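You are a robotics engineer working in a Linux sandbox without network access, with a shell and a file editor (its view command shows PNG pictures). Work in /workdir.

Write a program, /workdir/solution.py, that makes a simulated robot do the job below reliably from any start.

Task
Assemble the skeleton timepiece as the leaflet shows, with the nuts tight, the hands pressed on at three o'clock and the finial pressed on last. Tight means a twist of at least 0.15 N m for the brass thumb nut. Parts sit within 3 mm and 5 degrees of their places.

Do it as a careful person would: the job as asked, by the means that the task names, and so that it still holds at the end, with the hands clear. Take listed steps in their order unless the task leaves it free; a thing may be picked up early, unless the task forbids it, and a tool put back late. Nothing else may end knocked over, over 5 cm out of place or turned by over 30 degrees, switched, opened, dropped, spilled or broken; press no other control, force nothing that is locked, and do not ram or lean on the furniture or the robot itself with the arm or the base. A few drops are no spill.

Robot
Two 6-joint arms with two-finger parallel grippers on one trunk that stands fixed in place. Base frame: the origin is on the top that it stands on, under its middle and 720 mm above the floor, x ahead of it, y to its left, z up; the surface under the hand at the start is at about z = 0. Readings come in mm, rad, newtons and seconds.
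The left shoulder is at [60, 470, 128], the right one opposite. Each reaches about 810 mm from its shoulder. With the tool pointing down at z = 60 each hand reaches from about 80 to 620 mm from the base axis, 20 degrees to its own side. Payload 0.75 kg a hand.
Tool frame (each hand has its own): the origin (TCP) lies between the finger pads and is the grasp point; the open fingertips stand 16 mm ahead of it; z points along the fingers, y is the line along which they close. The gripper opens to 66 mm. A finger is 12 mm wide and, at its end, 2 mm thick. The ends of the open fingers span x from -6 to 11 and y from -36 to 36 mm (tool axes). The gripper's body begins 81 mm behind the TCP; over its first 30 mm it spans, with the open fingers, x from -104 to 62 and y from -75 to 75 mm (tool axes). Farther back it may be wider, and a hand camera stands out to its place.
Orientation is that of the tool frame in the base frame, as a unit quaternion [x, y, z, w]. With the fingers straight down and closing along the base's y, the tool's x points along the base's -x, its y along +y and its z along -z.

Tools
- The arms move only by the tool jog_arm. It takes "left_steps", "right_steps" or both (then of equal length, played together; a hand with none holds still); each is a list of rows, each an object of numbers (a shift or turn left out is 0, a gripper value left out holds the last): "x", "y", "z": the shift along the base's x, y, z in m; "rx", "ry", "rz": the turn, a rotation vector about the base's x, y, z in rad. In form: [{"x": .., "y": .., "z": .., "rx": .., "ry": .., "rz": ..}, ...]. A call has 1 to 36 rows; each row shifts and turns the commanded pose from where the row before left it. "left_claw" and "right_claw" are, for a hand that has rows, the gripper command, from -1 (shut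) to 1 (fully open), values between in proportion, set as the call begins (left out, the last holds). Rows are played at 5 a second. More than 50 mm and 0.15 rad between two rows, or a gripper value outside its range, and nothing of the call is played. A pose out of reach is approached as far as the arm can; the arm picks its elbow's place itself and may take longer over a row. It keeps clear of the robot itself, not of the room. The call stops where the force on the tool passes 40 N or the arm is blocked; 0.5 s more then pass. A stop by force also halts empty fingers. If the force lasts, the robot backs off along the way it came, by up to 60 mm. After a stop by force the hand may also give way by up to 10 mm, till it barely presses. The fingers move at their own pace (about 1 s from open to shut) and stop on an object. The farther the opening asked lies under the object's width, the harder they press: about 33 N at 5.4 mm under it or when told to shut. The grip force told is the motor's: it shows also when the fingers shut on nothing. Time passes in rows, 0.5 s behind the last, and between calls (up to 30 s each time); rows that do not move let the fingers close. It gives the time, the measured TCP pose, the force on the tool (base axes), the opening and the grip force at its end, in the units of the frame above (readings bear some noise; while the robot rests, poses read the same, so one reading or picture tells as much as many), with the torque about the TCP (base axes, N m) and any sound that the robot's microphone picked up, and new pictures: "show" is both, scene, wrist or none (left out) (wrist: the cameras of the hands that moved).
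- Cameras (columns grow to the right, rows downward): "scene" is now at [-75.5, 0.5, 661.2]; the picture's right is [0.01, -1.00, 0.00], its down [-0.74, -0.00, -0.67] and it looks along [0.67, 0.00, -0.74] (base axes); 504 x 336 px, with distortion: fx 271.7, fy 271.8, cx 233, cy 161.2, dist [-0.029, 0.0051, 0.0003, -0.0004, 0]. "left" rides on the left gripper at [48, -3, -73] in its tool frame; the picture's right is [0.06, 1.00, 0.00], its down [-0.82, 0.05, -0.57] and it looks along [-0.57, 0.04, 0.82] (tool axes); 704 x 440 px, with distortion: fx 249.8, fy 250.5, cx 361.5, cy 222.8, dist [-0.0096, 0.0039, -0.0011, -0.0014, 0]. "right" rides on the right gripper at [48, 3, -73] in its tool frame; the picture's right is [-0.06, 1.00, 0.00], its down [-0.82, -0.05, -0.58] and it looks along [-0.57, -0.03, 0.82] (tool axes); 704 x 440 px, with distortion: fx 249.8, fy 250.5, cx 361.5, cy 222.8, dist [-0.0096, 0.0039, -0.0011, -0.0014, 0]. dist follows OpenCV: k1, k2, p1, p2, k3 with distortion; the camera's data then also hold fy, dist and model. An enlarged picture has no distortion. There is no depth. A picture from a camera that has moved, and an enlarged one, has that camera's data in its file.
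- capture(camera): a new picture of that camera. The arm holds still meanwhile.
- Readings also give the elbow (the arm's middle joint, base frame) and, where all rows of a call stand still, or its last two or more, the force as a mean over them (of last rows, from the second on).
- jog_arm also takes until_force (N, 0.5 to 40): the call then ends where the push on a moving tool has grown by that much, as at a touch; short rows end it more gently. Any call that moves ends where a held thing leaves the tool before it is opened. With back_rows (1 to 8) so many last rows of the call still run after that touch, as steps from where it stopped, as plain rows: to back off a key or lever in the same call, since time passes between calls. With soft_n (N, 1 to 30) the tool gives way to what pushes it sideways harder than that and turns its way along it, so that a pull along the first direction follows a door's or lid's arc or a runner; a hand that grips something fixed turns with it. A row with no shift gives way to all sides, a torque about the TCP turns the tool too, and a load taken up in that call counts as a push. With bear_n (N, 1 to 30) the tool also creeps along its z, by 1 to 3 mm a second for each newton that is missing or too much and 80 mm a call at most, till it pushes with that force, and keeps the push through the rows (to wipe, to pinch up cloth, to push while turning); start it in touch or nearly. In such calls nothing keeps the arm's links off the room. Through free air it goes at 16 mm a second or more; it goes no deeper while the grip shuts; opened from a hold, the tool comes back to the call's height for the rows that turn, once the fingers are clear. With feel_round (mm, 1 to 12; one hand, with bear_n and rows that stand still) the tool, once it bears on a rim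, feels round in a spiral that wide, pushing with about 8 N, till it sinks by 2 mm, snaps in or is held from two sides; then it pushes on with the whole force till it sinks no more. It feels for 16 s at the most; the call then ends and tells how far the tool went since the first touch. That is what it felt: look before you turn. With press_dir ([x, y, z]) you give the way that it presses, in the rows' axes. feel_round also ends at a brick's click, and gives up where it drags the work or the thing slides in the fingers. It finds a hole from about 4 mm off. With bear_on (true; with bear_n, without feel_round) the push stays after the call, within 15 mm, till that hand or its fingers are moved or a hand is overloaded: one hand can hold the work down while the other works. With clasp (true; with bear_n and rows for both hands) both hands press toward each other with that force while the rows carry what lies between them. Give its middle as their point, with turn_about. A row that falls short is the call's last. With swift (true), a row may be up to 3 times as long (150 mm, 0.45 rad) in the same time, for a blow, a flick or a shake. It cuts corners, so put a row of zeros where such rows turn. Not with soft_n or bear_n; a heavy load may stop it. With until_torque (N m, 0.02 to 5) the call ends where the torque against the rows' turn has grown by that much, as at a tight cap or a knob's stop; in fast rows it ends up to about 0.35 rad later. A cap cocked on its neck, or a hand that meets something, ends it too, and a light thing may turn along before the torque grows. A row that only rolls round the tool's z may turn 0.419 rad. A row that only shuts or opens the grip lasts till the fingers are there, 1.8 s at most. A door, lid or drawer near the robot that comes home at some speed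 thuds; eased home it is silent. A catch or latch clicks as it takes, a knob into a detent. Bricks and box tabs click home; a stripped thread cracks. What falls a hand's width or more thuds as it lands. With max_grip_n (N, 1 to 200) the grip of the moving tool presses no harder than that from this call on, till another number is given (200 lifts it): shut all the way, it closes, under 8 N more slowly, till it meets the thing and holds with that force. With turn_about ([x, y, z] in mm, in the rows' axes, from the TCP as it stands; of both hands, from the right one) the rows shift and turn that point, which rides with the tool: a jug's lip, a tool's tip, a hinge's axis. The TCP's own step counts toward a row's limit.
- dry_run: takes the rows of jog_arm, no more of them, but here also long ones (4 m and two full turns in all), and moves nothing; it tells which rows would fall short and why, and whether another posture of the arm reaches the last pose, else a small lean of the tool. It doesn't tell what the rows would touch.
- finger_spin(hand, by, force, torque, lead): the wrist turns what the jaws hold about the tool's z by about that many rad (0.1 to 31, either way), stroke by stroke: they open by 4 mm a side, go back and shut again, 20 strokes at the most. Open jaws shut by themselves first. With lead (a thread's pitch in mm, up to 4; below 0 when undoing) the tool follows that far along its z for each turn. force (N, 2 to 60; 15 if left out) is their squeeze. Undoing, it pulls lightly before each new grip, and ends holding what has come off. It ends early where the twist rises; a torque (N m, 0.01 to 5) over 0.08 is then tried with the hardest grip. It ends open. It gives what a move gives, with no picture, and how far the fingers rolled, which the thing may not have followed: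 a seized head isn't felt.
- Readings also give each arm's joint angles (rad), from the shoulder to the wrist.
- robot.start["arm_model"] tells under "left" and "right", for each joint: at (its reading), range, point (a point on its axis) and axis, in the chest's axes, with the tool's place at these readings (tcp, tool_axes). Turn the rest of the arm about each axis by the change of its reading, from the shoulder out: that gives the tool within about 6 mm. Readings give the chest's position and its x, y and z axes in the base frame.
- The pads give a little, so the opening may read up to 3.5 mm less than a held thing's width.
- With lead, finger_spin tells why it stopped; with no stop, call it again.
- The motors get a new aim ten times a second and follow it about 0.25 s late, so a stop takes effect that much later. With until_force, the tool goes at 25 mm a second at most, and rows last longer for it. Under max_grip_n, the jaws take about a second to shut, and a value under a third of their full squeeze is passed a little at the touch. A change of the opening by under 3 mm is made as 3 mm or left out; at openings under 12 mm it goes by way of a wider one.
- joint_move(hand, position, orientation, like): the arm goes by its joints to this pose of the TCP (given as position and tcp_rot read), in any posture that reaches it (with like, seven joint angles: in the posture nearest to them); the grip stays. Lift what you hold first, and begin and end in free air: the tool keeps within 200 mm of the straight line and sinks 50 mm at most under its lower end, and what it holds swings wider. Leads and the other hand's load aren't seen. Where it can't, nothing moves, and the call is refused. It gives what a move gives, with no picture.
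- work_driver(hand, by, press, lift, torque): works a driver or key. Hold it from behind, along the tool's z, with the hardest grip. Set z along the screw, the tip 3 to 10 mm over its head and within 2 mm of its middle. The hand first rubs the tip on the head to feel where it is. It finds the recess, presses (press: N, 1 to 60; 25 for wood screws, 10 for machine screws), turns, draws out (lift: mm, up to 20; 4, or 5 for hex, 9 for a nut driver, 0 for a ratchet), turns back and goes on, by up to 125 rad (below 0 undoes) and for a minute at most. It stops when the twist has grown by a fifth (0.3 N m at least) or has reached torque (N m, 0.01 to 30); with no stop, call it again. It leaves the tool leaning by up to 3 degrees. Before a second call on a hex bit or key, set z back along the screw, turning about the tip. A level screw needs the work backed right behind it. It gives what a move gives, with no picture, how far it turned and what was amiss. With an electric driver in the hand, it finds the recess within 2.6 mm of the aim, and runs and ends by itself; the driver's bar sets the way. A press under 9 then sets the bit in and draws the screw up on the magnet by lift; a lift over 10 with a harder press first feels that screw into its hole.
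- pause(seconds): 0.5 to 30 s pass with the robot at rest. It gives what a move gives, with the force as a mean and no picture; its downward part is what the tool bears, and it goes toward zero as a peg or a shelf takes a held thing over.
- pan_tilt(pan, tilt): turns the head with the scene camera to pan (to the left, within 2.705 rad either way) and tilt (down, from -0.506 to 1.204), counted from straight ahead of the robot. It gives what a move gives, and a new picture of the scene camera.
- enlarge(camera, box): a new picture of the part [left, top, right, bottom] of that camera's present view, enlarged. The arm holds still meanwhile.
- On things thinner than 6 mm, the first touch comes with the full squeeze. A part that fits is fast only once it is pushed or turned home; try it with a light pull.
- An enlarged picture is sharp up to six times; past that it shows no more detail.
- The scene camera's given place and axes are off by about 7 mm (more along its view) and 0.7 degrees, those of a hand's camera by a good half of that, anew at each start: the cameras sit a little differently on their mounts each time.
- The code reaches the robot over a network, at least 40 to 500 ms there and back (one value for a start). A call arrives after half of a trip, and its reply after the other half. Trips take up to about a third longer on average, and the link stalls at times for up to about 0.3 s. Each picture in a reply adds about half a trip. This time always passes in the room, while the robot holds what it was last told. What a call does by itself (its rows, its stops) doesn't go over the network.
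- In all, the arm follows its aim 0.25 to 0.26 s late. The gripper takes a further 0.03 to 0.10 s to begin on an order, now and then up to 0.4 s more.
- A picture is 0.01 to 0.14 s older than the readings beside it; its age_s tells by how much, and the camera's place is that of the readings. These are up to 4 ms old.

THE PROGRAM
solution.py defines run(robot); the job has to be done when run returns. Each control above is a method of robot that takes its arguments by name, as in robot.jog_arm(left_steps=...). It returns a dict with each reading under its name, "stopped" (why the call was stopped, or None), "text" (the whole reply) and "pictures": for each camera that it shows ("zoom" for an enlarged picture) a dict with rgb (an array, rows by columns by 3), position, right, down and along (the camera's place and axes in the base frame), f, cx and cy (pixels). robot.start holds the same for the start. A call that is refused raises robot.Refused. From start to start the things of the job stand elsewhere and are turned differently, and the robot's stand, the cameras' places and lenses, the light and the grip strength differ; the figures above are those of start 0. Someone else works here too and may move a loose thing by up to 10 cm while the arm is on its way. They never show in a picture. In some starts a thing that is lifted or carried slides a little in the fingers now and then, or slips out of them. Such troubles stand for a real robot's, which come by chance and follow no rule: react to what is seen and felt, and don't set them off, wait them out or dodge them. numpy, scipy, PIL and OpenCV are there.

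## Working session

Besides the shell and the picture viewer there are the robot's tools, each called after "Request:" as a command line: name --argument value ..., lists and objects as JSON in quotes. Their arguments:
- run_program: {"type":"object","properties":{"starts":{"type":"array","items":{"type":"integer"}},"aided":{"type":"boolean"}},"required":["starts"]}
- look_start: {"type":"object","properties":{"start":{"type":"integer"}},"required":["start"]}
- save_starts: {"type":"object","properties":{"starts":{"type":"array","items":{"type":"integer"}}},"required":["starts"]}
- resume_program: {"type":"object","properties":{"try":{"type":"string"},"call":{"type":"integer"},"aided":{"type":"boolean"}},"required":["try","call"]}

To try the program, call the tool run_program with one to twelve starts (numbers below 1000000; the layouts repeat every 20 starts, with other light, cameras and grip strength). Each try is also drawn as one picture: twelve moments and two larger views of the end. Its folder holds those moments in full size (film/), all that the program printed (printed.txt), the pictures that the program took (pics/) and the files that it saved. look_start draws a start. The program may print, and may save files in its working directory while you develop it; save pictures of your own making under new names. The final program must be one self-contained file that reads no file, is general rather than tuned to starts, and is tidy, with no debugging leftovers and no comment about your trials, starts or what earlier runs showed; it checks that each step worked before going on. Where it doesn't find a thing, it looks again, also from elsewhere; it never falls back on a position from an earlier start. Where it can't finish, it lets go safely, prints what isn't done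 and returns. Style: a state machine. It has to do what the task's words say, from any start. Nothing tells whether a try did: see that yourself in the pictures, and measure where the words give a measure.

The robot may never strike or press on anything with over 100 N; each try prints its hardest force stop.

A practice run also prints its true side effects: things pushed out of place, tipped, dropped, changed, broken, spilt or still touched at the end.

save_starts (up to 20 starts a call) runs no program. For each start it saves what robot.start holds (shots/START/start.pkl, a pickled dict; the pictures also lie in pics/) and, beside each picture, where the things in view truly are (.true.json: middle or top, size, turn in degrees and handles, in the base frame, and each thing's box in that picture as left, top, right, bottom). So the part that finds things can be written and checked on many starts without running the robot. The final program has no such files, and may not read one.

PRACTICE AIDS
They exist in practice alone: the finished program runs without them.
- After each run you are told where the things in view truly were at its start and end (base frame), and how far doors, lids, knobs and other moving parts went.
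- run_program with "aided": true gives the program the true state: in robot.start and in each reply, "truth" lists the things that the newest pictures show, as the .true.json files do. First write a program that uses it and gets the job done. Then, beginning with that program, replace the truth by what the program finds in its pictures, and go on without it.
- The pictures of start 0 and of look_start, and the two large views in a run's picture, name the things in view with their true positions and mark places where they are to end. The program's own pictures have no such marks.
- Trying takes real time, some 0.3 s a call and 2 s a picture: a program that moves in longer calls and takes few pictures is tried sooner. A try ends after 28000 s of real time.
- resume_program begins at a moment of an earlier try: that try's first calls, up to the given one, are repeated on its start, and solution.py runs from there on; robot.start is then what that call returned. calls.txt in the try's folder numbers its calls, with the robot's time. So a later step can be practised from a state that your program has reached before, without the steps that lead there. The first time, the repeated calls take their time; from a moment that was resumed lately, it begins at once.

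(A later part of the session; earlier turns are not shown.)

View /workdir/view/all_left.png

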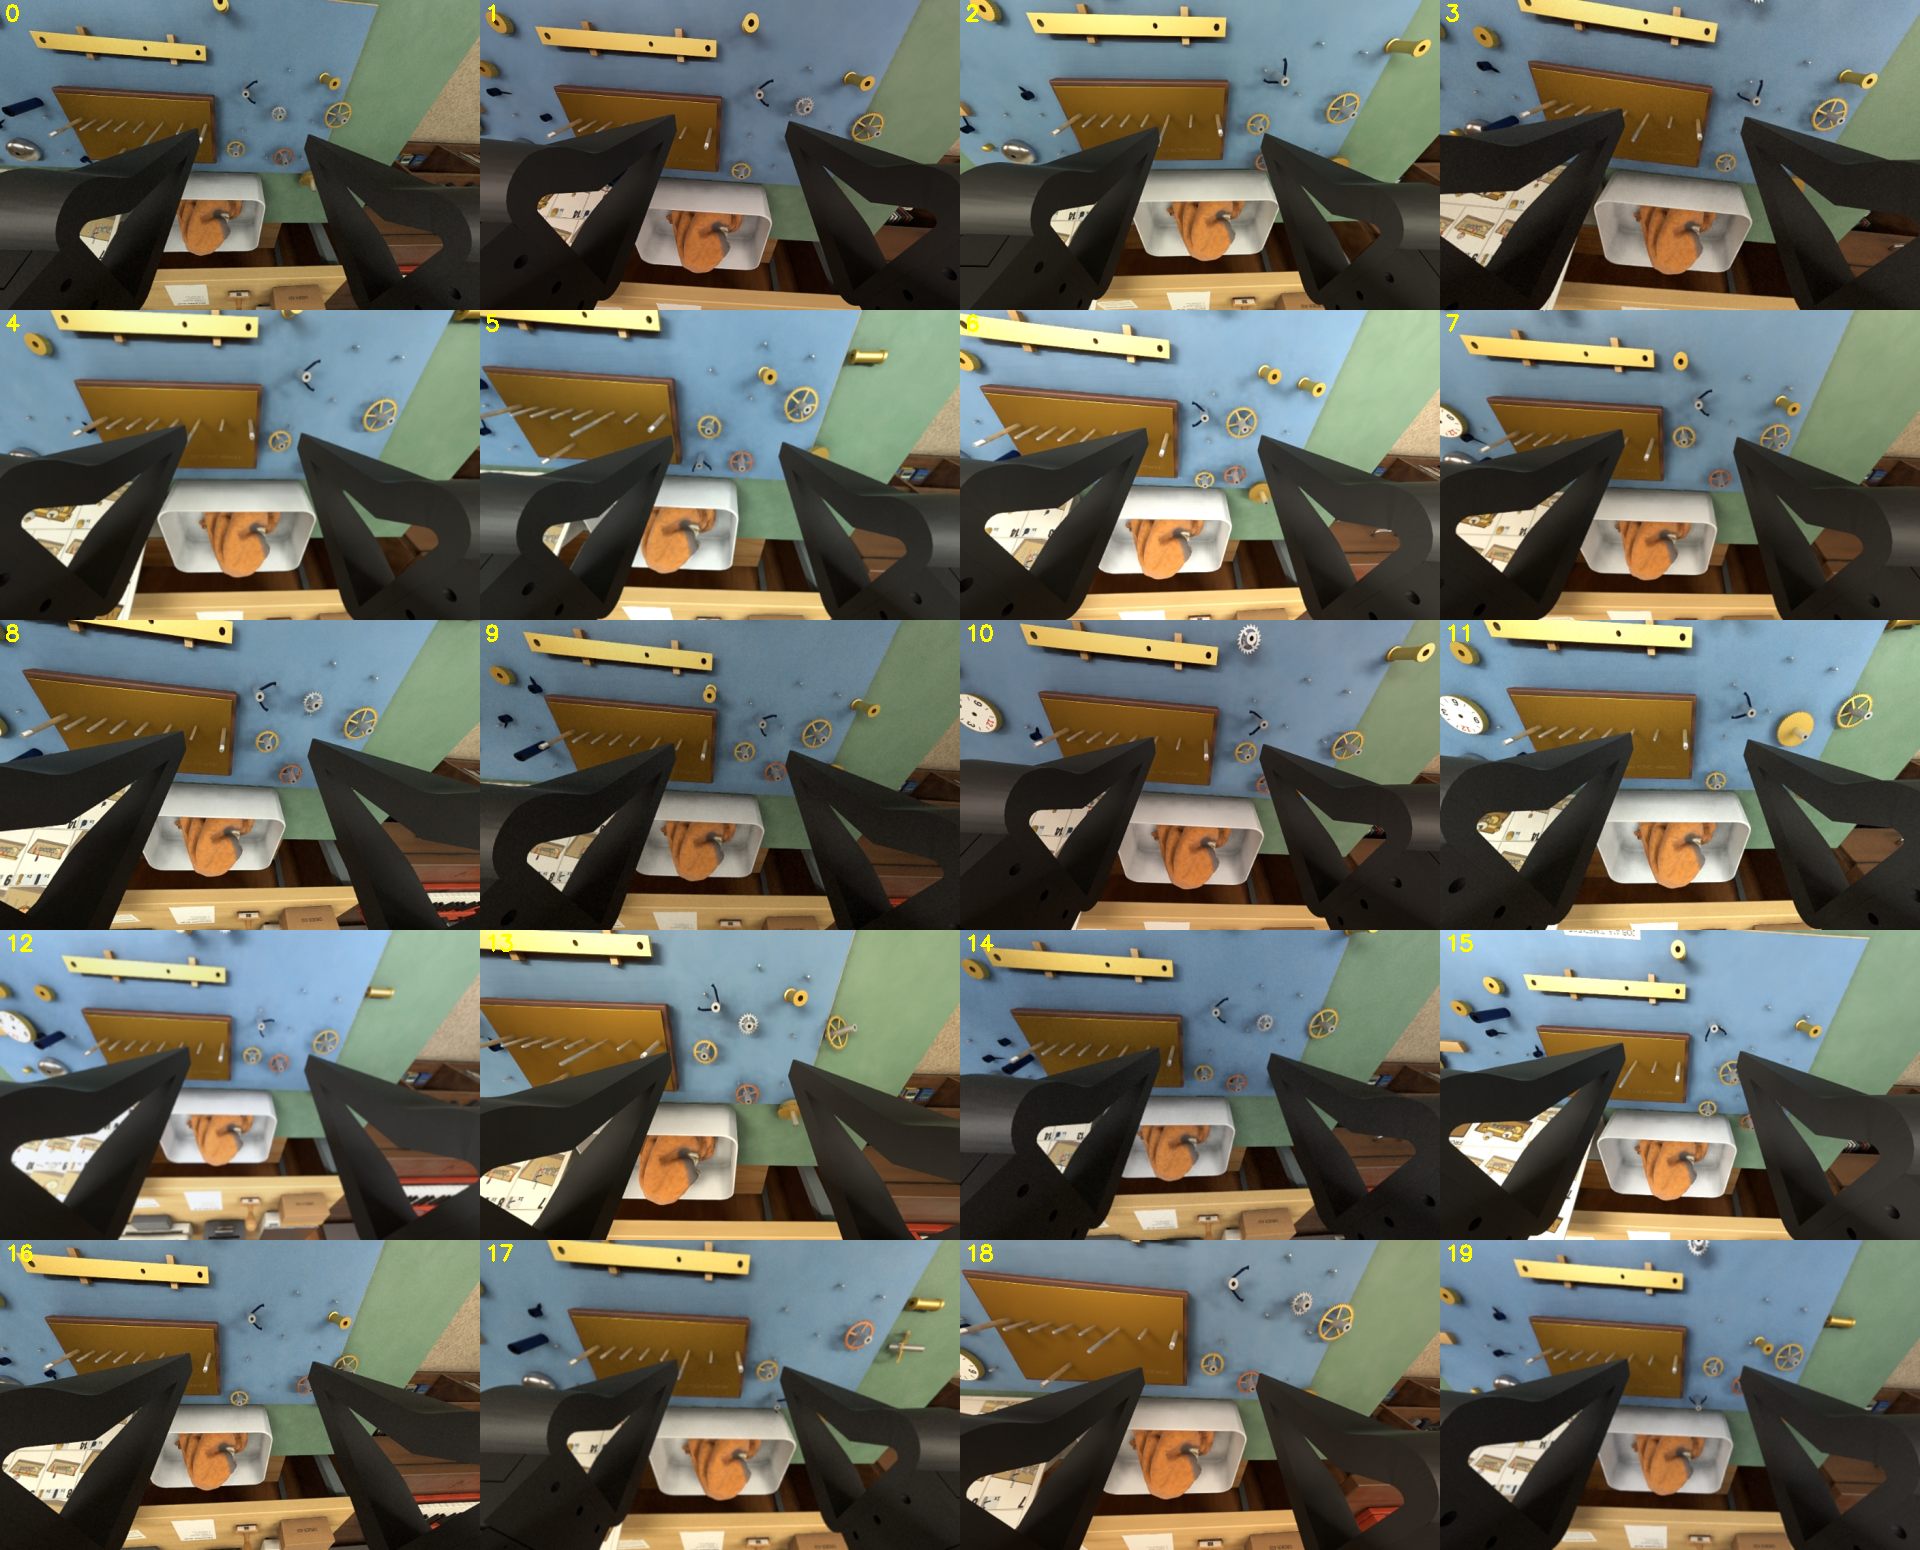

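```bash
cd /workdir; cat > dev/truth.py <<'E'
import json
for s in range(20):
    T={}
    for cam in ['scene','left','right']:
        d=json.load(open(f'shots/{s}/pics/000_{cam}.true.json'))
        for t in d['things']:
            T[(t['name'],tuple(t['centre']))]=t
    print('--',s)
    for k,t in sorted(T.items()):
        print('   %-22s c=%s size=%s yaw=%s tilt=%s z=%s'%(t['name'],t['centre'],t['size'],t['yaw'],t['tilt'],t['foot_top_z']), {a:b for a,b in t.items() if a not in('name','centre','size','yaw','tilt','foot_top_z','box')} or '')
E
python3 dev/truth.py
```

```text
-- 0
   bell stem              c=[379.0, -190.0, 35.0] size=[16.0, 16.0, 50.0] yaw=-122.0 tilt=0 z=[10.0, 60.0] 
   brass pillar           c=[221.0, 150.0, 33.0] size=[18.0, 18.0, 45.0] yaw=66.0 tilt=0 z=[10.0, 55.0] 
   brass pillar           c=[306.0, 335.0, 33.0] size=[18.0, 18.0, 45.0] yaw=-90.0 tilt=0 z=[10.0, 55.0] 
   brass thumb nut        c=[257.0, -182.0, 17.0] size=[23.0, 23.0, 13.0] yaw=125.0 tilt=0 z=[10.0, 23.0] 
   brass thumb nut        c=[316.0, -375.0, 17.0] size=[23.0, 23.0, 13.0] yaw=177.0 tilt=0 z=[10.0, 23.0] 
   brass thumb nut        c=[326.0, -260.0, 17.0] size=[23.0, 23.0, 13.0] yaw=-90.0 tilt=0 z=[10.0, 23.0] 
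   bridge bar             c=[281.0, 0.0, 24.0] size=[248.0, 20.0, 8.0] yaw=-90.0 tilt=0 z=[20.0, 28.0] 
   center wheel           c=[367.0, 378.0, 32.0] size=[53.0, 53.0, 44.0] yaw=-173.0 tilt=0 z=[10.0, 54.0] 
   clock face             c=[404.0, -383.0, 17.0] size=[56.0, 56.0, 13.0] yaw=-66.0 tilt=0 z=[10.0, 23.0] 
   escape wheel           c=[366.0, 255.0, 32.0] size=[29.0, 29.0, 44.0] yaw=-90.0 tilt=0 z=[10.0, 54.0] 
   fourth wheel           c=[447.0, 178.0, 32.0] size=[39.0, 39.0, 44.0] yaw=26.0 tilt=0 z=[10.0, 54.0] 
   mainspring barrel      c=[544.0, 378.0, 29.0] size=[59.0, 59.0, 44.0] yaw=-170.0 tilt=19 z=[-3.0, 61.0] 
   pallet anchor          c=[331.0, 197.0, 32.0] size=[25.0, 39.0, 44.0] yaw=-90.0 tilt=0 z=[10.0, 54.0] 
   short hour pointer     c=[506.0, -158.0, 15.0] size=[23.0, 12.0, 10.0] yaw=28.0 tilt=0 z=[10.0, 20.0] 
   steel bell             c=[481.0, -270.0, 20.0] size=[52.0, 52.0, 20.0] yaw=-90.0 tilt=0 z=[10.0, 30.0] 
   third wheel            c=[466.0, 286.0, 32.0] size=[45.0, 45.0, 44.0] yaw=130.0 tilt=0 z=[10.0, 54.0] 
-- 1
   bell stem              c=[514.0, -77.0, 35.0] size=[16.0, 16.0, 50.0] yaw=4.0 tilt=0 z=[10.0, 60.0] 
   brass pillar           c=[252.0, 167.0, 33.0] size=[18.0, 18.0, 45.0] yaw=29.0 tilt=0 z=[10.0, 55.0] 
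   brass pillar           c=[306.0, 335.0, 33.0] size=[18.0, 18.0, 45.0] yaw=-90.0 tilt=0 z=[10.0, 55.0] 
   brass thumb nut        c=[271.0, -180.0, 17.0] size=[23.0, 23.0, 13.0] yaw=70.0 tilt=0 z=[10.0, 23.0] 
   brass thumb nut        c=[316.0, -330.0, 17.0] size=[23.0, 23.0, 13.0] yaw=-90.0 tilt=0 z=[10.0, 23.0] 
   brass thumb nut        c=[331.0, -242.0, 17.0] size=[23.0, 23.0, 13.0] yaw=33.0 tilt=0 z=[10.0, 23.0] 
   bridge bar             c=[281.0, 0.0, 24.0] size=[248.0, 20.0, 8.0] yaw=-90.0 tilt=0 z=[20.0, 28.0] 
   center wheel           c=[380.0, 398.0, 22.0] size=[53.0, 53.0, 44.0] yaw=32.0 tilt=0 z=[0.0, 44.0] 
   clock face             c=[422.0, -353.0, 19.0] size=[56.0, 56.0, 13.0] yaw=-101.0 tilt=12 z=[7.0, 31.0] 
   escape wheel           c=[346.0, 265.0, 32.0] size=[29.0, 29.0, 44.0] yaw=38.0 tilt=0 z=[10.0, 54.0] 
   fourth wheel           c=[479.0, 180.0, 32.0] size=[39.0, 39.0, 44.0] yaw=-100.0 tilt=0 z=[10.0, 54.0] 
   mainspring barrel      c=[540.0, 387.0, 30.0] size=[59.0, 59.0, 44.0] yaw=137.0 tilt=23 z=[-6.0, 66.0] 
   pallet anchor          c=[331.0, 197.0, 32.0] size=[25.0, 39.0, 44.0] yaw=-90.0 tilt=0 z=[10.0, 54.0] 
   short hour pointer     c=[406.0, -195.0, 15.0] size=[23.0, 12.0, 10.0] yaw=-90.0 tilt=0 z=[10.0, 20.0] 
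   steel bell             c=[481.0, -270.0, 20.0] size=[52.0, 52.0, 20.0] yaw=-90.0 tilt=0 z=[10.0, 30.0] 
   third wheel            c=[410.0, 284.0, 32.0] size=[45.0, 45.0, 44.0] yaw=-179.0 tilt=0 z=[10.0, 54.0] 
-- 2
   bell stem              c=[511.0, -161.0, 35.0] size=[16.0, 16.0, 50.0] yaw=-55.0 tilt=0 z=[10.0, 60.0] 
   brass pillar           c=[298.0, 378.0, 33.0] size=[18.0, 18.0, 45.0] yaw=33.0 tilt=0 z=[10.0, 55.0] 
   brass thumb nut        c=[269.0, -177.0, 17.0] size=[23.0, 23.0, 13.0] yaw=93.0 tilt=0 z=[10.0, 23.0] 
   brass thumb nut        c=[316.0, -330.0, 17.0] size=[23.0, 23.0, 13.0] yaw=-90.0 tilt=0 z=[10.0, 23.0] 
   brass thumb nut        c=[321.0, -284.0, 17.0] size=[23.0, 23.0, 13.0] yaw=169.0 tilt=0 z=[10.0, 23.0] 
   bridge bar             c=[281.0, 0.0, 24.0] size=[248.0, 20.0, 8.0] yaw=-90.0 tilt=0 z=[20.0, 28.0] 
   center wheel           c=[386.0, 335.0, 32.0] size=[53.0, 53.0, 44.0] yaw=-90.0 tilt=0 z=[10.0, 54.0] 
   clock face             c=[382.0, -395.0, 15.0] size=[56.0, 56.0, 13.0] yaw=-86.0 tilt=27 z=[-4.0, 34.0] 
   escape wheel           c=[231.0, -35.0, 32.0] size=[29.0, 29.0, 44.0] yaw=26.0 tilt=0 z=[10.0, 54.0] 
   fourth wheel           c=[411.0, 190.0, 32.0] size=[39.0, 39.0, 44.0] yaw=-90.0 tilt=0 z=[10.0, 54.0] 
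   long minute pointer    c=[424.0, -329.0, 15.0] size=[12.0, 32.0, 10.0] yaw=73.0 tilt=0 z=[10.0, 20.0] 
   mainspring barrel      c=[520.0, 388.0, 32.0] size=[59.0, 59.0, 44.0] yaw=-176.0 tilt=0 z=[10.0, 54.0] 
   pallet anchor          c=[335.0, 205.0, 32.0] size=[25.0, 39.0, 44.0] yaw=50.0 tilt=0 z=[10.0, 54.0] 
   short hour pointer     c=[369.0, -195.0, 15.0] size=[23.0, 12.0, 10.0] yaw=-143.0 tilt=0 z=[10.0, 20.0] 
   steel bell             c=[481.0, -270.0, 20.0] size=[52.0, 52.0, 20.0] yaw=-90.0 tilt=0 z=[10.0, 30.0] 
   third wheel            c=[492.0, 224.0, 32.0] size=[45.0, 45.0, 44.0] yaw=115.0 tilt=0 z=[10.0, 54.0] 
-- 3
   bell stem              c=[448.0, -209.0, 35.0] size=[16.0, 16.0, 50.0] yaw=77.0 tilt=0 z=[10.0, 60.0] 
   brass pillar           c=[211.0, 112.0, 33.0] size=[18.0, 18.0, 45.0] yaw=12.0 tilt=0 z=[10.0, 55.0] 
   brass pillar           c=[306.0, 335.0, 33.0] size=[18.0, 18.0, 45.0] yaw=-90.0 tilt=0 z=[10.0, 55.0] 
   brass thumb nut        c=[316.0, -330.0, 17.0] size=[23.0, 23.0, 13.0] yaw=-90.0 tilt=0 z=[10.0, 23.0] 
   brass thumb nut        c=[326.0, -260.0, 17.0] size=[23.0, 23.0, 13.0] yaw=-90.0 tilt=0 z=[10.0, 23.0] 
   brass thumb nut        c=[326.0, -190.0, 17.0] size=[23.0, 23.0, 13.0] yaw=-90.0 tilt=0 z=[10.0, 23.0] 
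   bridge bar             c=[281.0, 0.0, 24.0] size=[248.0, 20.0, 8.0] yaw=-90.0 tilt=0 z=[20.0, 28.0] 
   center wheel           c=[361.0, 331.0, 32.0] size=[53.0, 53.0, 44.0] yaw=-102.0 tilt=0 z=[10.0, 54.0] 
   clock face             c=[412.0, -378.0, 18.0] size=[56.0, 56.0, 13.0] yaw=155.0 tilt=13 z=[5.0, 32.0] 
   escape wheel           c=[234.0, 163.0, 32.0] size=[29.0, 29.0, 44.0] yaw=-163.0 tilt=0 z=[10.0, 54.0] 
   fourth wheel           c=[468.0, 183.0, 32.0] size=[39.0, 39.0, 44.0] yaw=139.0 tilt=0 z=[10.0, 54.0] 
   mainspring barrel      c=[521.0, 343.0, 32.0] size=[59.0, 59.0, 44.0] yaw=81.0 tilt=0 z=[10.0, 54.0] 
   pallet anchor          c=[346.0, 191.0, 32.0] size=[25.0, 39.0, 44.0] yaw=37.0 tilt=0 z=[10.0, 54.0] 
   short hour pointer     c=[366.0, -209.0, 15.0] size=[23.0, 12.0, 10.0] yaw=63.0 tilt=0 z=[10.0, 20.0] 
   steel bell             c=[481.0, -270.0, 20.0] size=[52.0, 52.0, 20.0] yaw=-90.0 tilt=0 z=[10.0, 30.0] 
   third wheel            c=[440.0, 265.0, 32.0] size=[45.0, 45.0, 44.0] yaw=-180.0 tilt=0 z=[10.0, 54.0] 
-- 4
   bell stem              c=[511.0, -222.0, 35.0] size=[16.0, 16.0, 50.0] yaw=-58.0 tilt=0 z=[10.0, 60.0] 
   brass pillar           c=[254.0, 373.0, 8.0] size=[18.0, 18.0, 45.0] yaw=1.0 tilt=90 z=[-3.0, 20.0] 
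   brass pillar           c=[261.0, 114.0, 33.0] size=[18.0, 18.0, 45.0] yaw=-135.0 tilt=0 z=[10.0, 55.0] 
   brass thumb nut        c=[307.0, -217.0, 17.0] size=[23.0, 23.0, 13.0] yaw=57.0 tilt=0 z=[10.0, 23.0] 
   brass thumb nut        c=[316.0, -380.0, 17.0] size=[23.0, 23.0, 13.0] yaw=-90.0 tilt=0 z=[10.0, 23.0] 
   brass thumb nut        c=[334.0, -340.0, 17.0] size=[23.0, 23.0, 13.0] yaw=130.0 tilt=0 z=[10.0, 23.0] 
   bridge bar             c=[281.0, -50.0, 24.0] size=[248.0, 20.0, 8.0] yaw=-90.0 tilt=0 z=[20.0, 28.0] 
   center wheel           c=[386.0, 285.0, 32.0] size=[53.0, 53.0, 44.0] yaw=-90.0 tilt=0 z=[10.0, 54.0] 
   clock face             c=[372.0, -453.0, 12.0] size=[56.0, 56.0, 13.0] yaw=161.0 tilt=21 z=[-7.0, 32.0] 
   escape wheel           c=[223.0, 48.0, 32.0] size=[29.0, 29.0, 44.0] yaw=79.0 tilt=0 z=[10.0, 54.0] 
   fourth wheel           c=[430.0, 121.0, 32.0] size=[39.0, 39.0, 44.0] yaw=92.0 tilt=0 z=[10.0, 54.0] 
   mainspring barrel      c=[540.0, 312.0, 30.0] size=[59.0, 59.0, 44.0] yaw=-147.0 tilt=24 z=[-7.0, 66.0] 
   pallet anchor          c=[331.0, 147.0, 32.0] size=[25.0, 39.0, 44.0] yaw=-90.0 tilt=0 z=[10.0, 54.0] 
   short hour pointer     c=[419.0, -212.0, 15.0] size=[23.0, 12.0, 10.0] yaw=-134.0 tilt=0 z=[10.0, 20.0] 
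   steel bell             c=[487.0, -352.0, 20.0] size=[52.0, 52.0, 20.0] yaw=45.0 tilt=0 z=[10.0, 30.0] 
   third wheel            c=[476.0, 200.0, 32.0] size=[45.0, 45.0, 44.0] yaw=-90.0 tilt=0 z=[10.0, 54.0] 
-- 5
   bell stem              c=[373.0, -176.0, 35.0] size=[16.0, 16.0, 50.0] yaw=16.0 tilt=0 z=[10.0, 60.0] 
   brass pillar           c=[302.0, 422.0, 8.0] size=[18.0, 18.0, 45.0] yaw=-178.0 tilt=90 z=[-3.0, 20.0] 
   brass pillar           c=[332.0, 272.0, 33.0] size=[18.0, 18.0, 45.0] yaw=-4.0 tilt=0 z=[10.0, 55.0] 
   brass thumb nut        c=[254.0, -153.0, 17.0] size=[23.0, 23.0, 13.0] yaw=-57.0 tilt=0 z=[10.0, 23.0] 
   brass thumb nut        c=[328.0, -297.0, 17.0] size=[23.0, 23.0, 13.0] yaw=-161.0 tilt=0 z=[10.0, 23.0] 
   brass thumb nut        c=[334.0, -362.0, 17.0] size=[23.0, 23.0, 13.0] yaw=84.0 tilt=0 z=[10.0, 23.0] 
   bridge bar             c=[281.0, 0.0, 24.0] size=[248.0, 20.0, 8.0] yaw=-90.0 tilt=0 z=[20.0, 28.0] 
   center wheel           c=[370.0, 335.0, 32.0] size=[53.0, 53.0, 44.0] yaw=22.0 tilt=0 z=[10.0, 54.0] 
   clock face             c=[396.0, -330.0, 23.0] size=[56.0, 56.0, 13.0] yaw=-90.0 tilt=0 z=[16.0, 29.0] 
   escape wheel           c=[240.0, 120.0, 32.0] size=[29.0, 29.0, 44.0] yaw=-7.0 tilt=0 z=[10.0, 54.0] 
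   fourth wheel           c=[411.0, 190.0, 32.0] size=[39.0, 39.0, 44.0] yaw=-90.0 tilt=0 z=[10.0, 54.0] 
   mainspring barrel      c=[472.0, 402.0, 29.0] size=[59.0, 59.0, 44.0] yaw=45.0 tilt=20 z=[-5.0, 64.0] 
   pallet anchor          c=[482.0, 174.0, 32.0] size=[25.0, 39.0, 44.0] yaw=-171.0 tilt=0 z=[10.0, 54.0] 
   short hour pointer     c=[337.0, -199.0, 15.0] size=[23.0, 12.0, 10.0] yaw=-24.0 tilt=0 z=[10.0, 20.0] 
   steel bell             c=[477.0, -311.0, 20.0] size=[52.0, 52.0, 20.0] yaw=-134.0 tilt=0 z=[10.0, 30.0] 
   third wheel            c=[476.0, 250.0, 32.0] size=[45.0, 45.0, 44.0] yaw=-90.0 tilt=0 z=[10.0, 54.0] 
-- 6
   bell stem              c=[465.0, -164.0, 35.0] size=[16.0, 16.0, 50.0] yaw=21.0 tilt=0 z=[10.0, 60.0] 
   brass finial           c=[480.0, -322.0, 17.0] size=[13.0, 13.0, 13.0] yaw=89.0 tilt=0 z=[10.0, 23.0] 
   brass pillar           c=[296.0, 265.0, 33.0] size=[18.0, 18.0, 45.0] yaw=-90.0 tilt=0 z=[10.0, 55.0] 
   brass pillar           c=[306.0, 335.0, 33.0] size=[18.0, 18.0, 45.0] yaw=-90.0 tilt=0 z=[10.0, 55.0] 
   brass thumb nut        c=[316.0, -330.0, 17.0] size=[23.0, 23.0, 13.0] yaw=-90.0 tilt=0 z=[10.0, 23.0] 
   brass thumb nut        c=[319.0, -144.0, 17.0] size=[23.0, 23.0, 13.0] yaw=10.0 tilt=0 z=[10.0, 23.0] 
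   brass thumb nut        c=[326.0, -260.0, 17.0] size=[23.0, 23.0, 13.0] yaw=-90.0 tilt=0 z=[10.0, 23.0] 
   bridge bar             c=[281.0, 0.0, 24.0] size=[248.0, 20.0, 8.0] yaw=-90.0 tilt=0 z=[20.0, 28.0] 
   center wheel           c=[371.0, 242.0, 32.0] size=[53.0, 53.0, 44.0] yaw=-146.0 tilt=0 z=[10.0, 54.0] 
   clock face             c=[415.0, -375.0, 18.0] size=[56.0, 56.0, 13.0] yaw=98.0 tilt=11 z=[7.0, 30.0] 
   fourth wheel           c=[487.0, 189.0, 32.0] size=[39.0, 39.0, 44.0] yaw=16.0 tilt=0 z=[10.0, 54.0] 
   mainspring barrel      c=[530.0, 326.0, 32.0] size=[59.0, 59.0, 44.0] yaw=106.0 tilt=0 z=[10.0, 54.0] 
   pallet anchor          c=[358.0, 170.0, 32.0] size=[25.0, 39.0, 44.0] yaw=93.0 tilt=0 z=[10.0, 54.0] 
   short hour pointer     c=[502.0, -166.0, 15.0] size=[23.0, 12.0, 10.0] yaw=-78.0 tilt=0 z=[10.0, 20.0] 
   steel bell             c=[481.0, -270.0, 20.0] size=[52.0, 52.0, 20.0] yaw=-90.0 tilt=0 z=[10.0, 30.0] 
   third wheel            c=[476.0, 250.0, 32.0] size=[45.0, 45.0, 44.0] yaw=-90.0 tilt=0 z=[10.0, 54.0] 
-- 7
   bell stem              c=[473.0, -219.0, 35.0] size=[16.0, 16.0, 50.0] yaw=-22.0 tilt=0 z=[10.0, 60.0] 
   brass pillar           c=[280.0, 162.0, 33.0] size=[18.0, 18.0, 45.0] yaw=60.0 tilt=0 z=[10.0, 55.0] 
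   brass pillar           c=[328.0, 331.0, 33.0] size=[18.0, 18.0, 45.0] yaw=8.0 tilt=0 z=[10.0, 55.0] 
   brass thumb nut        c=[232.0, -145.0, 17.0] size=[23.0, 23.0, 13.0] yaw=130.0 tilt=0 z=[10.0, 23.0] 
   brass thumb nut        c=[316.0, -330.0, 17.0] size=[23.0, 23.0, 13.0] yaw=-90.0 tilt=0 z=[10.0, 23.0] 
   brass thumb nut        c=[326.0, -260.0, 17.0] size=[23.0, 23.0, 13.0] yaw=-90.0 tilt=0 z=[10.0, 23.0] 
   bridge bar             c=[281.0, 0.0, 24.0] size=[248.0, 20.0, 8.0] yaw=-90.0 tilt=0 z=[20.0, 28.0] 
   center wheel           c=[386.0, 335.0, 32.0] size=[53.0, 53.0, 44.0] yaw=-90.0 tilt=0 z=[10.0, 54.0] 
   clock face             c=[391.0, -239.0, 18.0] size=[56.0, 56.0, 13.0] yaw=-69.0 tilt=7 z=[8.0, 28.0] 
   escape wheel           c=[227.0, 1.0, 32.0] size=[29.0, 29.0, 44.0] yaw=27.0 tilt=0 z=[10.0, 54.0] 
   fourth wheel           c=[389.0, 172.0, 32.0] size=[39.0, 39.0, 44.0] yaw=75.0 tilt=0 z=[10.0, 54.0] 
   mainspring barrel      c=[493.0, 383.0, 32.0] size=[59.0, 59.0, 44.0] yaw=-44.0 tilt=0 z=[10.0, 54.0] 
   pallet anchor          c=[331.0, 197.0, 32.0] size=[25.0, 39.0, 44.0] yaw=-90.0 tilt=0 z=[10.0, 54.0] 
   short hour pointer     c=[499.0, -176.0, 15.0] size=[23.0, 12.0, 10.0] yaw=91.0 tilt=0 z=[10.0, 20.0] 
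   steel bell             c=[481.0, -270.0, 20.0] size=[52.0, 52.0, 20.0] yaw=-90.0 tilt=0 z=[10.0, 30.0] 
   third wheel            c=[476.0, 250.0, 32.0] size=[45.0, 45.0, 44.0] yaw=-90.0 tilt=0 z=[10.0, 54.0] 
-- 8
   bell stem              c=[479.0, -211.0, 35.0] size=[16.0, 16.0, 50.0] yaw=0.0 tilt=0 z=[10.0, 60.0] 
   brass pillar           c=[223.0, 423.0, 8.0] size=[18.0, 18.0, 45.0] yaw=4.0 tilt=90 z=[-3.0, 20.0] 
   brass pillar           c=[228.0, 95.0, 33.0] size=[18.0, 18.0, 45.0] yaw=-157.0 tilt=0 z=[10.0, 55.0] 
   brass thumb nut        c=[310.0, -155.0, 17.0] size=[23.0, 23.0, 13.0] yaw=176.0 tilt=0 z=[10.0, 23.0] 
   brass thumb nut        c=[316.0, -330.0, 17.0] size=[23.0, 23.0, 13.0] yaw=-90.0 tilt=0 z=[10.0, 23.0] 
   brass thumb nut        c=[332.0, -271.0, 17.0] size=[23.0, 23.0, 13.0] yaw=56.0 tilt=0 z=[10.0, 23.0] 
   bridge bar             c=[281.0, 0.0, 24.0] size=[248.0, 20.0, 8.0] yaw=-90.0 tilt=0 z=[20.0, 28.0] 
   center wheel           c=[370.0, 342.0, 32.0] size=[53.0, 53.0, 44.0] yaw=43.0 tilt=0 z=[10.0, 54.0] 
   clock face             c=[421.0, -248.0, 18.0] size=[56.0, 56.0, 13.0] yaw=-1.0 tilt=7 z=[8.0, 28.0] 
   escape wheel           c=[343.0, 244.0, 32.0] size=[29.0, 29.0, 44.0] yaw=119.0 tilt=0 z=[10.0, 54.0] 
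   fourth wheel           c=[411.0, 190.0, 32.0] size=[39.0, 39.0, 44.0] yaw=-90.0 tilt=0 z=[10.0, 54.0] 
   mainspring barrel      c=[487.0, 378.0, 32.0] size=[59.0, 59.0, 44.0] yaw=28.0 tilt=0 z=[10.0, 54.0] 
   pallet anchor          c=[341.0, 171.0, 32.0] size=[25.0, 39.0, 44.0] yaw=-98.0 tilt=0 z=[10.0, 54.0] 
< truncated lines 151-192 >
...5.0, 17.0] size=[23.0, 23.0, 13.0] yaw=-8.0 tilt=0 z=[10.0, 23.0] 
   brass thumb nut        c=[316.0, -380.0, 17.0] size=[23.0, 23.0, 13.0] yaw=-90.0 tilt=0 z=[10.0, 23.0] 
   brass thumb nut        c=[328.0, -333.0, 17.0] size=[23.0, 23.0, 13.0] yaw=3.0 tilt=0 z=[10.0, 23.0] 
   bridge bar             c=[281.0, -50.0, 24.0] size=[248.0, 20.0, 8.0] yaw=-90.0 tilt=0 z=[20.0, 28.0] 
   center wheel           c=[362.0, 350.0, 22.0] size=[53.0, 53.0, 44.0] yaw=-142.0 tilt=0 z=[0.0, 44.0] 
   clock face             c=[388.0, -278.0, 17.0] size=[56.0, 56.0, 13.0] yaw=-105.0 tilt=0 z=[10.0, 23.0] 
   fourth wheel           c=[489.0, 131.0, 32.0] size=[39.0, 39.0, 44.0] yaw=-47.0 tilt=0 z=[10.0, 54.0] 
   long minute pointer    c=[492.0, -376.0, 15.0] size=[12.0, 32.0, 10.0] yaw=-176.0 tilt=0 z=[10.0, 20.0] 
   mainspring barrel      c=[393.0, 257.0, 33.0] size=[59.0, 59.0, 44.0] yaw=-133.0 tilt=2 z=[9.0, 56.0] 
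   pallet anchor          c=[360.0, 157.0, 32.0] size=[25.0, 39.0, 44.0] yaw=69.0 tilt=0 z=[10.0, 54.0] 
   short hour pointer     c=[461.0, -229.0, 15.0] size=[23.0, 12.0, 10.0] yaw=-39.0 tilt=0 z=[10.0, 20.0] 
   steel bell             c=[481.0, -320.0, 20.0] size=[52.0, 52.0, 20.0] yaw=-90.0 tilt=0 z=[10.0, 30.0] 
   third wheel            c=[511.0, 325.0, 32.0] size=[45.0, 45.0, 44.0] yaw=-1.0 tilt=0 z=[10.0, 54.0] 
-- 12
   bell stem              c=[403.0, -164.0, 35.0] size=[16.0, 16.0, 50.0] yaw=83.0 tilt=0 z=[10.0, 60.0] 
   brass pillar           c=[225.0, 116.0, 33.0] size=[18.0, 18.0, 45.0] yaw=-159.0 tilt=0 z=[10.0, 55.0] 
   brass pillar           c=[293.0, 466.0, 8.0] size=[18.0, 18.0, 45.0] yaw=1.0 tilt=90 z=[-3.0, 20.0] 
   brass thumb nut        c=[314.0, -353.0, 11.0] size=[23.0, 23.0, 13.0] yaw=-4.0 tilt=90 z=[-4.0, 26.0] 
   brass thumb nut        c=[326.0, -210.0, 17.0] size=[23.0, 23.0, 13.0] yaw=-90.0 tilt=0 z=[10.0, 23.0] 
   brass thumb nut        c=[326.0, -140.0, 17.0] size=[23.0, 23.0, 13.0] yaw=-90.0 tilt=0 z=[10.0, 23.0] 
   bridge bar             c=[281.0, 50.0, 24.0] size=[248.0, 20.0, 8.0] yaw=-90.0 tilt=0 z=[20.0, 28.0] 
   center wheel           c=[386.0, 385.0, 32.0] size=[53.0, 53.0, 44.0] yaw=-90.0 tilt=0 z=[10.0, 54.0] 
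   clock face             c=[388.0, -226.0, 18.0] size=[56.0, 56.0, 13.0] yaw=-119.0 tilt=10 z=[7.0, 29.0] 
   escape wheel           c=[216.0, 175.0, 32.0] size=[29.0, 29.0, 44.0] yaw=-179.0 tilt=0 z=[10.0, 54.0] 
   fourth wheel           c=[419.0, 230.0, 32.0] size=[39.0, 39.0, 44.0] yaw=1.0 tilt=0 z=[10.0, 54.0] 
   mainspring barrel      c=[514.0, 438.0, 32.0] size=[59.0, 59.0, 44.0] yaw=-146.0 tilt=0 z=[10.0, 54.0] 
   pallet anchor          c=[354.0, 246.0, 32.0] size=[25.0, 39.0, 44.0] yaw=-118.0 tilt=0 z=[10.0, 54.0] 
   short hour pointer     c=[494.0, -105.0, 15.0] size=[23.0, 12.0, 10.0] yaw=172.0 tilt=0 z=[10.0, 20.0] 
   steel bell             c=[481.0, -220.0, 20.0] size=[52.0, 52.0, 20.0] yaw=-90.0 tilt=0 z=[10.0, 30.0] 
   third wheel            c=[437.0, 293.0, 32.0] size=[45.0, 45.0, 44.0] yaw=126.0 tilt=0 z=[10.0, 54.0] 
-- 13
   bell stem              c=[373.0, -187.0, 35.0] size=[16.0, 16.0, 50.0] yaw=-152.0 tilt=0 z=[10.0, 60.0] 
   brass pillar           c=[330.0, 318.0, 33.0] size=[18.0, 18.0, 45.0] yaw=133.0 tilt=0 z=[10.0, 55.0] 
   brass thumb nut        c=[241.0, -175.0, 17.0] size=[23.0, 23.0, 13.0] yaw=-134.0 tilt=0 z=[10.0, 23.0] 
   brass thumb nut        c=[316.0, -330.0, 17.0] size=[23.0, 23.0, 13.0] yaw=-90.0 tilt=0 z=[10.0, 23.0] 
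   brass thumb nut        c=[326.0, -260.0, 17.0] size=[23.0, 23.0, 13.0] yaw=-90.0 tilt=0 z=[10.0, 23.0] 
   bridge bar             c=[281.0, 0.0, 24.0] size=[248.0, 20.0, 8.0] yaw=-90.0 tilt=0 z=[20.0, 28.0] 
   center wheel           c=[377.0, 408.0, 20.0] size=[53.0, 53.0, 44.0] yaw=168.0 tilt=39 z=[-18.0, 59.0] 
   clock face             c=[418.0, -400.0, 12.0] size=[56.0, 56.0, 13.0] yaw=128.0 tilt=21 z=[-8.0, 33.0] 
   escape wheel           c=[366.0, 255.0, 32.0] size=[29.0, 29.0, 44.0] yaw=-90.0 tilt=0 z=[10.0, 54.0] 
   fourth wheel           c=[411.0, 190.0, 32.0] size=[39.0, 39.0, 44.0] yaw=-90.0 tilt=0 z=[10.0, 54.0] 
   mainspring barrel      c=[543.0, 368.0, 29.0] size=[59.0, 59.0, 44.0] yaw=54.0 tilt=20 z=[-6.0, 64.0] 
   pallet anchor          c=[340.0, 202.0, 32.0] size=[25.0, 39.0, 44.0] yaw=54.0 tilt=0 z=[10.0, 54.0] 
   short hour pointer     c=[416.0, -175.0, 15.0] size=[23.0, 12.0, 10.0] yaw=-152.0 tilt=0 z=[10.0, 20.0] 
   steel bell             c=[501.0, -389.0, 20.0] size=[52.0, 52.0, 20.0] yaw=-1.0 tilt=0 z=[10.0, 30.0] 
   third wheel            c=[492.0, 266.0, 32.0] size=[45.0, 45.0, 44.0] yaw=-67.0 tilt=0 z=[10.0, 54.0] 
   timepiece back plate   c=[418.0, 0.0, 68.0] size=[270.0, 145.0, 116.0] yaw=-90.0 tilt=0 z=[10.0, 126.0] 
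-- 14
   bell stem              c=[437.0, -168.0, 35.0] size=[16.0, 16.0, 50.0] yaw=-29.0 tilt=0 z=[10.0, 60.0] 
   brass pillar           c=[212.0, 186.0, 33.0] size=[18.0, 18.0, 45.0] yaw=-18.0 tilt=0 z=[10.0, 55.0] 
   brass pillar           c=[220.0, 382.0, 33.0] size=[18.0, 18.0, 45.0] yaw=-124.0 tilt=0 z=[10.0, 55.0] 
   brass thumb nut        c=[234.0, -131.0, 17.0] size=[23.0, 23.0, 13.0] yaw=-116.0 tilt=0 z=[10.0, 23.0] 
   brass thumb nut        c=[297.0, -158.0, 17.0] size=[23.0, 23.0, 13.0] yaw=100.0 tilt=0 z=[10.0, 23.0] 
   brass thumb nut        c=[316.0, -330.0, 17.0] size=[23.0, 23.0, 13.0] yaw=-90.0 tilt=0 z=[10.0, 23.0] 
   bridge bar             c=[281.0, 0.0, 24.0] size=[248.0, 20.0, 8.0] yaw=-90.0 tilt=0 z=[20.0, 28.0] 
   center wheel           c=[351.0, 399.0, 22.0] size=[53.0, 53.0, 44.0] yaw=143.0 tilt=0 z=[0.0, 44.0] 
   clock face             c=[377.0, -370.0, 19.0] size=[56.0, 56.0, 13.0] yaw=119.0 tilt=12 z=[7.0, 32.0] 
   escape wheel           c=[347.0, 277.0, 32.0] size=[29.0, 29.0, 44.0] yaw=5.0 tilt=0 z=[10.0, 54.0] 
   fourth wheel           c=[450.0, 177.0, 32.0] size=[39.0, 39.0, 44.0] yaw=-163.0 tilt=0 z=[10.0, 54.0] 
   mainspring barrel      c=[472.0, 367.0, 32.0] size=[59.0, 59.0, 44.0] yaw=52.0 tilt=0 z=[10.0, 54.0] 
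   pallet anchor          c=[331.0, 197.0, 32.0] size=[25.0, 39.0, 44.0] yaw=-90.0 tilt=0 z=[10.0, 54.0] 
   short hour pointer     c=[406.0, -195.0, 15.0] size=[23.0, 12.0, 10.0] yaw=-90.0 tilt=0 z=[10.0, 20.0] 
   steel bell             c=[494.0, -247.0, 20.0] size=[52.0, 52.0, 20.0] yaw=114.0 tilt=0 z=[10.0, 30.0] 
   third wheel            c=[476.0, 250.0, 32.0] size=[45.0, 45.0, 44.0] yaw=-90.0 tilt=0 z=[10.0, 54.0] 
-- 15
   bell stem              c=[330.0, -146.0, 35.0] size=[16.0, 16.0, 50.0] yaw=137.0 tilt=0 z=[10.0, 60.0] 
   brass pillar           c=[233.0, 163.0, 33.0] size=[18.0, 18.0, 45.0] yaw=164.0 tilt=0 z=[10.0, 55.0] 
   brass pillar           c=[322.0, 384.0, 33.0] size=[18.0, 18.0, 45.0] yaw=-95.0 tilt=0 z=[10.0, 55.0] 
   brass thumb nut        c=[289.0, -136.0, 17.0] size=[23.0, 23.0, 13.0] yaw=-7.0 tilt=0 z=[10.0, 23.0] 
   brass thumb nut        c=[313.0, -348.0, 10.0] size=[23.0, 23.0, 13.0] yaw=44.0 tilt=59 z=[-6.0, 27.0] 
   brass thumb nut        c=[326.0, -210.0, 17.0] size=[23.0, 23.0, 13.0] yaw=-90.0 tilt=0 z=[10.0, 23.0] 
   bridge bar             c=[281.0, 50.0, 24.0] size=[248.0, 20.0, 8.0] yaw=-90.0 tilt=0 z=[20.0, 28.0] 
   center wheel           c=[414.0, 274.0, 32.0] size=[53.0, 53.0, 44.0] yaw=1.0 tilt=0 z=[10.0, 54.0] 
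   clock face             c=[421.0, -341.0, 13.0] size=[56.0, 56.0, 13.0] yaw=173.0 tilt=21 z=[-5.0, 30.0] 
   fourth wheel           c=[496.0, 233.0, 32.0] size=[39.0, 39.0, 44.0] yaw=55.0 tilt=0 z=[10.0, 54.0] 
   long minute pointer    c=[366.0, -175.0, 15.0] size=[12.0, 32.0, 10.0] yaw=-2.0 tilt=0 z=[10.0, 20.0] 
   mainspring barrel      c=[472.0, 426.0, 32.0] size=[59.0, 59.0, 44.0] yaw=-34.0 tilt=0 z=[10.0, 54.0] 
   pallet anchor          c=[333.0, 225.0, 32.0] size=[25.0, 39.0, 44.0] yaw=-159.0 tilt=0 z=[10.0, 54.0] 
   short hour pointer     c=[397.0, -114.0, 15.0] size=[23.0, 12.0, 10.0] yaw=-176.0 tilt=0 z=[10.0, 20.0] 
   steel bell             c=[481.0, -220.0, 20.0] size=[52.0, 52.0, 20.0] yaw=-90.0 tilt=0 z=[10.0, 30.0] 
   third wheel            c=[540.0, 342.0, 22.0] size=[45.0, 45.0, 44.0] yaw=113.0 tilt=0 z=[0.0, 44.0] 
-- 16
   bell stem              c=[517.0, -170.0, 35.0] size=[16.0, 16.0, 50.0] yaw=79.0 tilt=0 z=[10.0, 60.0] 
   brass pillar           c=[221.0, 118.0, 33.0] size=[18.0, 18.0, 45.0] yaw=56.0 tilt=0 z=[10.0, 55.0] 
   brass pillar           c=[331.0, 343.0, 33.0] size=[18.0, 18.0, 45.0] yaw=5.0 tilt=0 z=[10.0, 55.0] 
   brass thumb nut        c=[253.0, -171.0, 17.0] size=[23.0, 23.0, 13.0] yaw=114.0 tilt=0 z=[10.0, 23.0] 
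   brass thumb nut        c=[316.0, -330.0, 17.0] size=[23.0, 23.0, 13.0] yaw=-90.0 tilt=0 z=[10.0, 23.0] 
   brass thumb nut        c=[327.0, -204.0, 17.0] size=[23.0, 23.0, 13.0] yaw=-18.0 tilt=0 z=[10.0, 23.0] 
   bridge bar             c=[281.0, 0.0, 24.0] size=[248.0, 20.0, 8.0] yaw=-90.0 tilt=0 z=[20.0, 28.0] 
   center wheel           c=[424.0, 402.0, 22.0] size=[53.0, 53.0, 44.0] yaw=0.0 tilt=0 z=[0.0, 44.0] 
   clock face             c=[423.0, -382.0, 17.0] size=[56.0, 56.0, 13.0] yaw=98.0 tilt=0 z=[10.0, 23.0] 
   escape wheel           c=[178.0, 173.0, 11.0] size=[29.0, 29.0, 44.0] yaw=-108.0 tilt=74 z=[-12.0, 34.0] 
   fourth wheel           c=[493.0, 175.0, 32.0] size=[39.0, 39.0, 44.0] yaw=-165.0 tilt=0 z=[10.0, 54.0] 
   mainspring barrel      c=[505.0, 405.0, 28.0] size=[59.0, 59.0, 44.0] yaw=-63.0 tilt=18 z=[-5.0, 61.0] 
   pallet anchor          c=[331.0, 197.0, 32.0] size=[25.0, 39.0, 44.0] yaw=-90.0 tilt=0 z=[10.0, 54.0] 
   short hour pointer     c=[457.0, -200.0, 15.0] size=[23.0, 12.0, 10.0] yaw=-7.0 tilt=0 z=[10.0, 20.0] 
   steel bell             c=[486.0, -295.0, 20.0] size=[52.0, 52.0, 20.0] yaw=62.0 tilt=0 z=[10.0, 30.0] 
   third wheel            c=[460.0, 321.0, 32.0] size=[45.0, 45.0, 44.0] yaw=-93.0 tilt=0 z=[10.0, 54.0] 
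-- 17
   bell stem              c=[396.0, -209.0, 35.0] size=[16.0, 16.0, 50.0] yaw=-149.0 tilt=0 z=[10.0, 60.0] 
   brass pillar           c=[187.0, -19.0, 23.0] size=[18.0, 18.0, 45.0] yaw=-41.0 tilt=0 z=[0.0, 45.0] 
   brass pillar           c=[313.0, 422.0, 8.0] size=[18.0, 18.0, 45.0] yaw=179.0 tilt=90 z=[-3.0, 20.0] 
   brass thumb nut        c=[250.0, -177.0, 17.0] size=[23.0, 23.0, 13.0] yaw=64.0 tilt=0 z=[10.0, 23.0] 
   brass thumb nut        c=[326.0, -260.0, 17.0] size=[23.0, 23.0, 13.0] yaw=-90.0 tilt=0 z=[10.0, 23.0] 
   brass thumb nut        c=[327.0, -379.0, 17.0] size=[23.0, 23.0, 13.0] yaw=-147.0 tilt=0 z=[10.0, 23.0] 
   bridge bar             c=[281.0, 0.0, 24.0] size=[248.0, 20.0, 8.0] yaw=-90.0 tilt=0 z=[20.0, 28.0] 
   center wheel           c=[379.0, 426.0, 20.0] size=[53.0, 53.0, 44.0] yaw=128.0 tilt=40 z=[-17.0, 58.0] 
   clock face             c=[350.0, -316.0, 17.0] size=[56.0, 56.0, 13.0] yaw=85.0 tilt=0 z=[10.0, 23.0] 
   escape wheel           c=[228.0, 96.0, 32.0] size=[29.0, 29.0, 44.0] yaw=-72.0 tilt=0 z=[10.0, 54.0] 
   fourth wheel           c=[426.0, 175.0, 32.0] size=[39.0, 39.0, 44.0] yaw=16.0 tilt=0 z=[10.0, 54.0] 
   mainspring barrel      c=[529.0, 327.0, 32.0] size=[59.0, 59.0, 44.0] yaw=92.0 tilt=0 z=[10.0, 54.0] 
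   pallet anchor          c=[495.0, 210.0, 32.0] size=[25.0, 39.0, 44.0] yaw=-116.0 tilt=0 z=[10.0, 54.0] 
   short hour pointer     c=[352.0, -192.0, 15.0] size=[23.0, 12.0, 10.0] yaw=140.0 tilt=0 z=[10.0, 20.0] 
   steel bell             c=[483.0, -257.0, 20.0] size=[52.0, 52.0, 20.0] yaw=-79.0 tilt=0 z=[10.0, 30.0] 
   third wheel            c=[360.0, 317.0, 32.0] size=[45.0, 45.0, 44.0] yaw=-103.0 tilt=0 z=[10.0, 54.0] 
-- 18
   bell stem              c=[335.0, -217.0, 35.0] size=[16.0, 16.0, 50.0] yaw=88.0 tilt=0 z=[10.0, 60.0] 
   brass finial           c=[400.0, -348.0, 17.0] size=[13.0, 13.0, 13.0] yaw=-177.0 tilt=0 z=[10.0, 23.0] 
   brass thumb nut        c=[276.0, -260.0, 17.0] size=[23.0, 23.0, 13.0] yaw=-90.0 tilt=0 z=[10.0, 23.0] 
   brass thumb nut        c=[278.0, -302.0, 17.0] size=[23.0, 23.0, 13.0] yaw=100.0 tilt=0 z=[10.0, 23.0] 
   bridge bar             c=[231.0, 0.0, 24.0] size=[248.0, 20.0, 8.0] yaw=-90.0 tilt=0 z=[20.0, 28.0] 
   center wheel           c=[318.0, 366.0, 32.0] size=[53.0, 53.0, 44.0] yaw=-29.0 tilt=0 z=[10.0, 54.0] 
   clock face             c=[424.0, -234.0, 17.0] size=[56.0, 56.0, 13.0] yaw=150.0 tilt=0 z=[10.0, 23.0] 
   escape wheel           c=[296.0, 293.0, 32.0] size=[29.0, 29.0, 44.0] yaw=-86.0 tilt=0 z=[10.0, 54.0] 
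   fourth wheel           c=[393.0, 177.0, 32.0] size=[39.0, 39.0, 44.0] yaw=170.0 tilt=0 z=[10.0, 54.0] 
   long minute pointer    c=[399.0, -388.0, 15.0] size=[12.0, 32.0, 10.0] yaw=177.0 tilt=0 z=[10.0, 20.0] 
   mainspring barrel      c=[471.0, 382.0, 32.0] size=[59.0, 59.0, 44.0] yaw=7.0 tilt=0 z=[10.0, 54.0] 
   pallet anchor          c=[281.0, 197.0, 32.0] size=[25.0, 39.0, 44.0] yaw=-90.0 tilt=0 z=[10.0, 54.0] 
   short hour pointer     c=[372.0, -197.0, 15.0] size=[23.0, 12.0, 10.0] yaw=-60.0 tilt=0 z=[10.0, 20.0] 
   steel bell             c=[305.0, -403.0, 17.0] size=[52.0, 52.0, 20.0] yaw=82.0 tilt=16 z=[-1.0, 34.0] 
   third wheel            c=[426.0, 250.0, 32.0] size=[45.0, 45.0, 44.0] yaw=-90.0 tilt=0 z=[10.0, 54.0] 
   timepiece back plate   c=[368.0, 0.0, 68.0] size=[270.0, 145.0, 116.0] yaw=-90.0 tilt=0 z=[10.0, 126.0] 
-- 19
   bell stem              c=[481.0, -163.0, 35.0] size=[16.0, 16.0, 50.0] yaw=105.0 tilt=0 z=[10.0, 60.0] 
   brass pillar           c=[322.0, 415.0, 8.0] size=[18.0, 18.0, 45.0] yaw=-2.0 tilt=90 z=[-3.0, 20.0] 
   brass pillar           c=[365.0, 276.0, 33.0] size=[18.0, 18.0, 45.0] yaw=149.0 tilt=0 z=[10.0, 55.0] 
   brass thumb nut        c=[326.0, -260.0, 17.0] size=[23.0, 23.0, 13.0] yaw=-90.0 tilt=0 z=[10.0, 23.0] 
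   brass thumb nut        c=[330.0, -377.0, 17.0] size=[23.0, 23.0, 13.0] yaw=13.0 tilt=0 z=[10.0, 23.0] 
   bridge bar             c=[281.0, 0.0, 24.0] size=[248.0, 20.0, 8.0] yaw=-90.0 tilt=0 z=[20.0, 28.0] 
   center wheel           c=[386.0, 335.0, 32.0] size=[53.0, 53.0, 44.0] yaw=-90.0 tilt=0 z=[10.0, 54.0] 
   clock face             c=[444.0, -405.0, 12.0] size=[56.0, 56.0, 13.0] yaw=35.0 tilt=19 z=[-7.0, 31.0] 
   escape wheel           c=[236.0, 143.0, 32.0] size=[29.0, 29.0, 44.0] yaw=153.0 tilt=0 z=[10.0, 54.0] 
   fourth wheel           c=[411.0, 190.0, 32.0] size=[39.0, 39.0, 44.0] yaw=-90.0 tilt=0 z=[10.0, 54.0] 
   long minute pointer    c=[420.0, -224.0, 15.0] size=[12.0, 32.0, 10.0] yaw=-6.0 tilt=0 z=[10.0, 20.0] 
   mainspring barrel      c=[519.0, 387.0, 32.0] size=[59.0, 59.0, 44.0] yaw=-136.0 tilt=0 z=[10.0, 54.0] 
   pallet anchor          c=[488.0, 168.0, 32.0] size=[25.0, 39.0, 44.0] yaw=7.0 tilt=0 z=[10.0, 54.0] 
   short hour pointer     c=[347.0, -200.0, 15.0] size=[23.0, 12.0, 10.0] yaw=-149.0 tilt=0 z=[10.0, 20.0] 
   steel bell             c=[493.0, -250.0, 20.0] size=[52.0, 52.0, 20.0] yaw=43.0 tilt=0 z=[10.0, 30.0] 
   third wheel            c=[448.0, 258.0, 32.0] size=[45.0, 45.0, 44.0] yaw=150.0 tilt=0 z=[10.0, 54.0] 
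```

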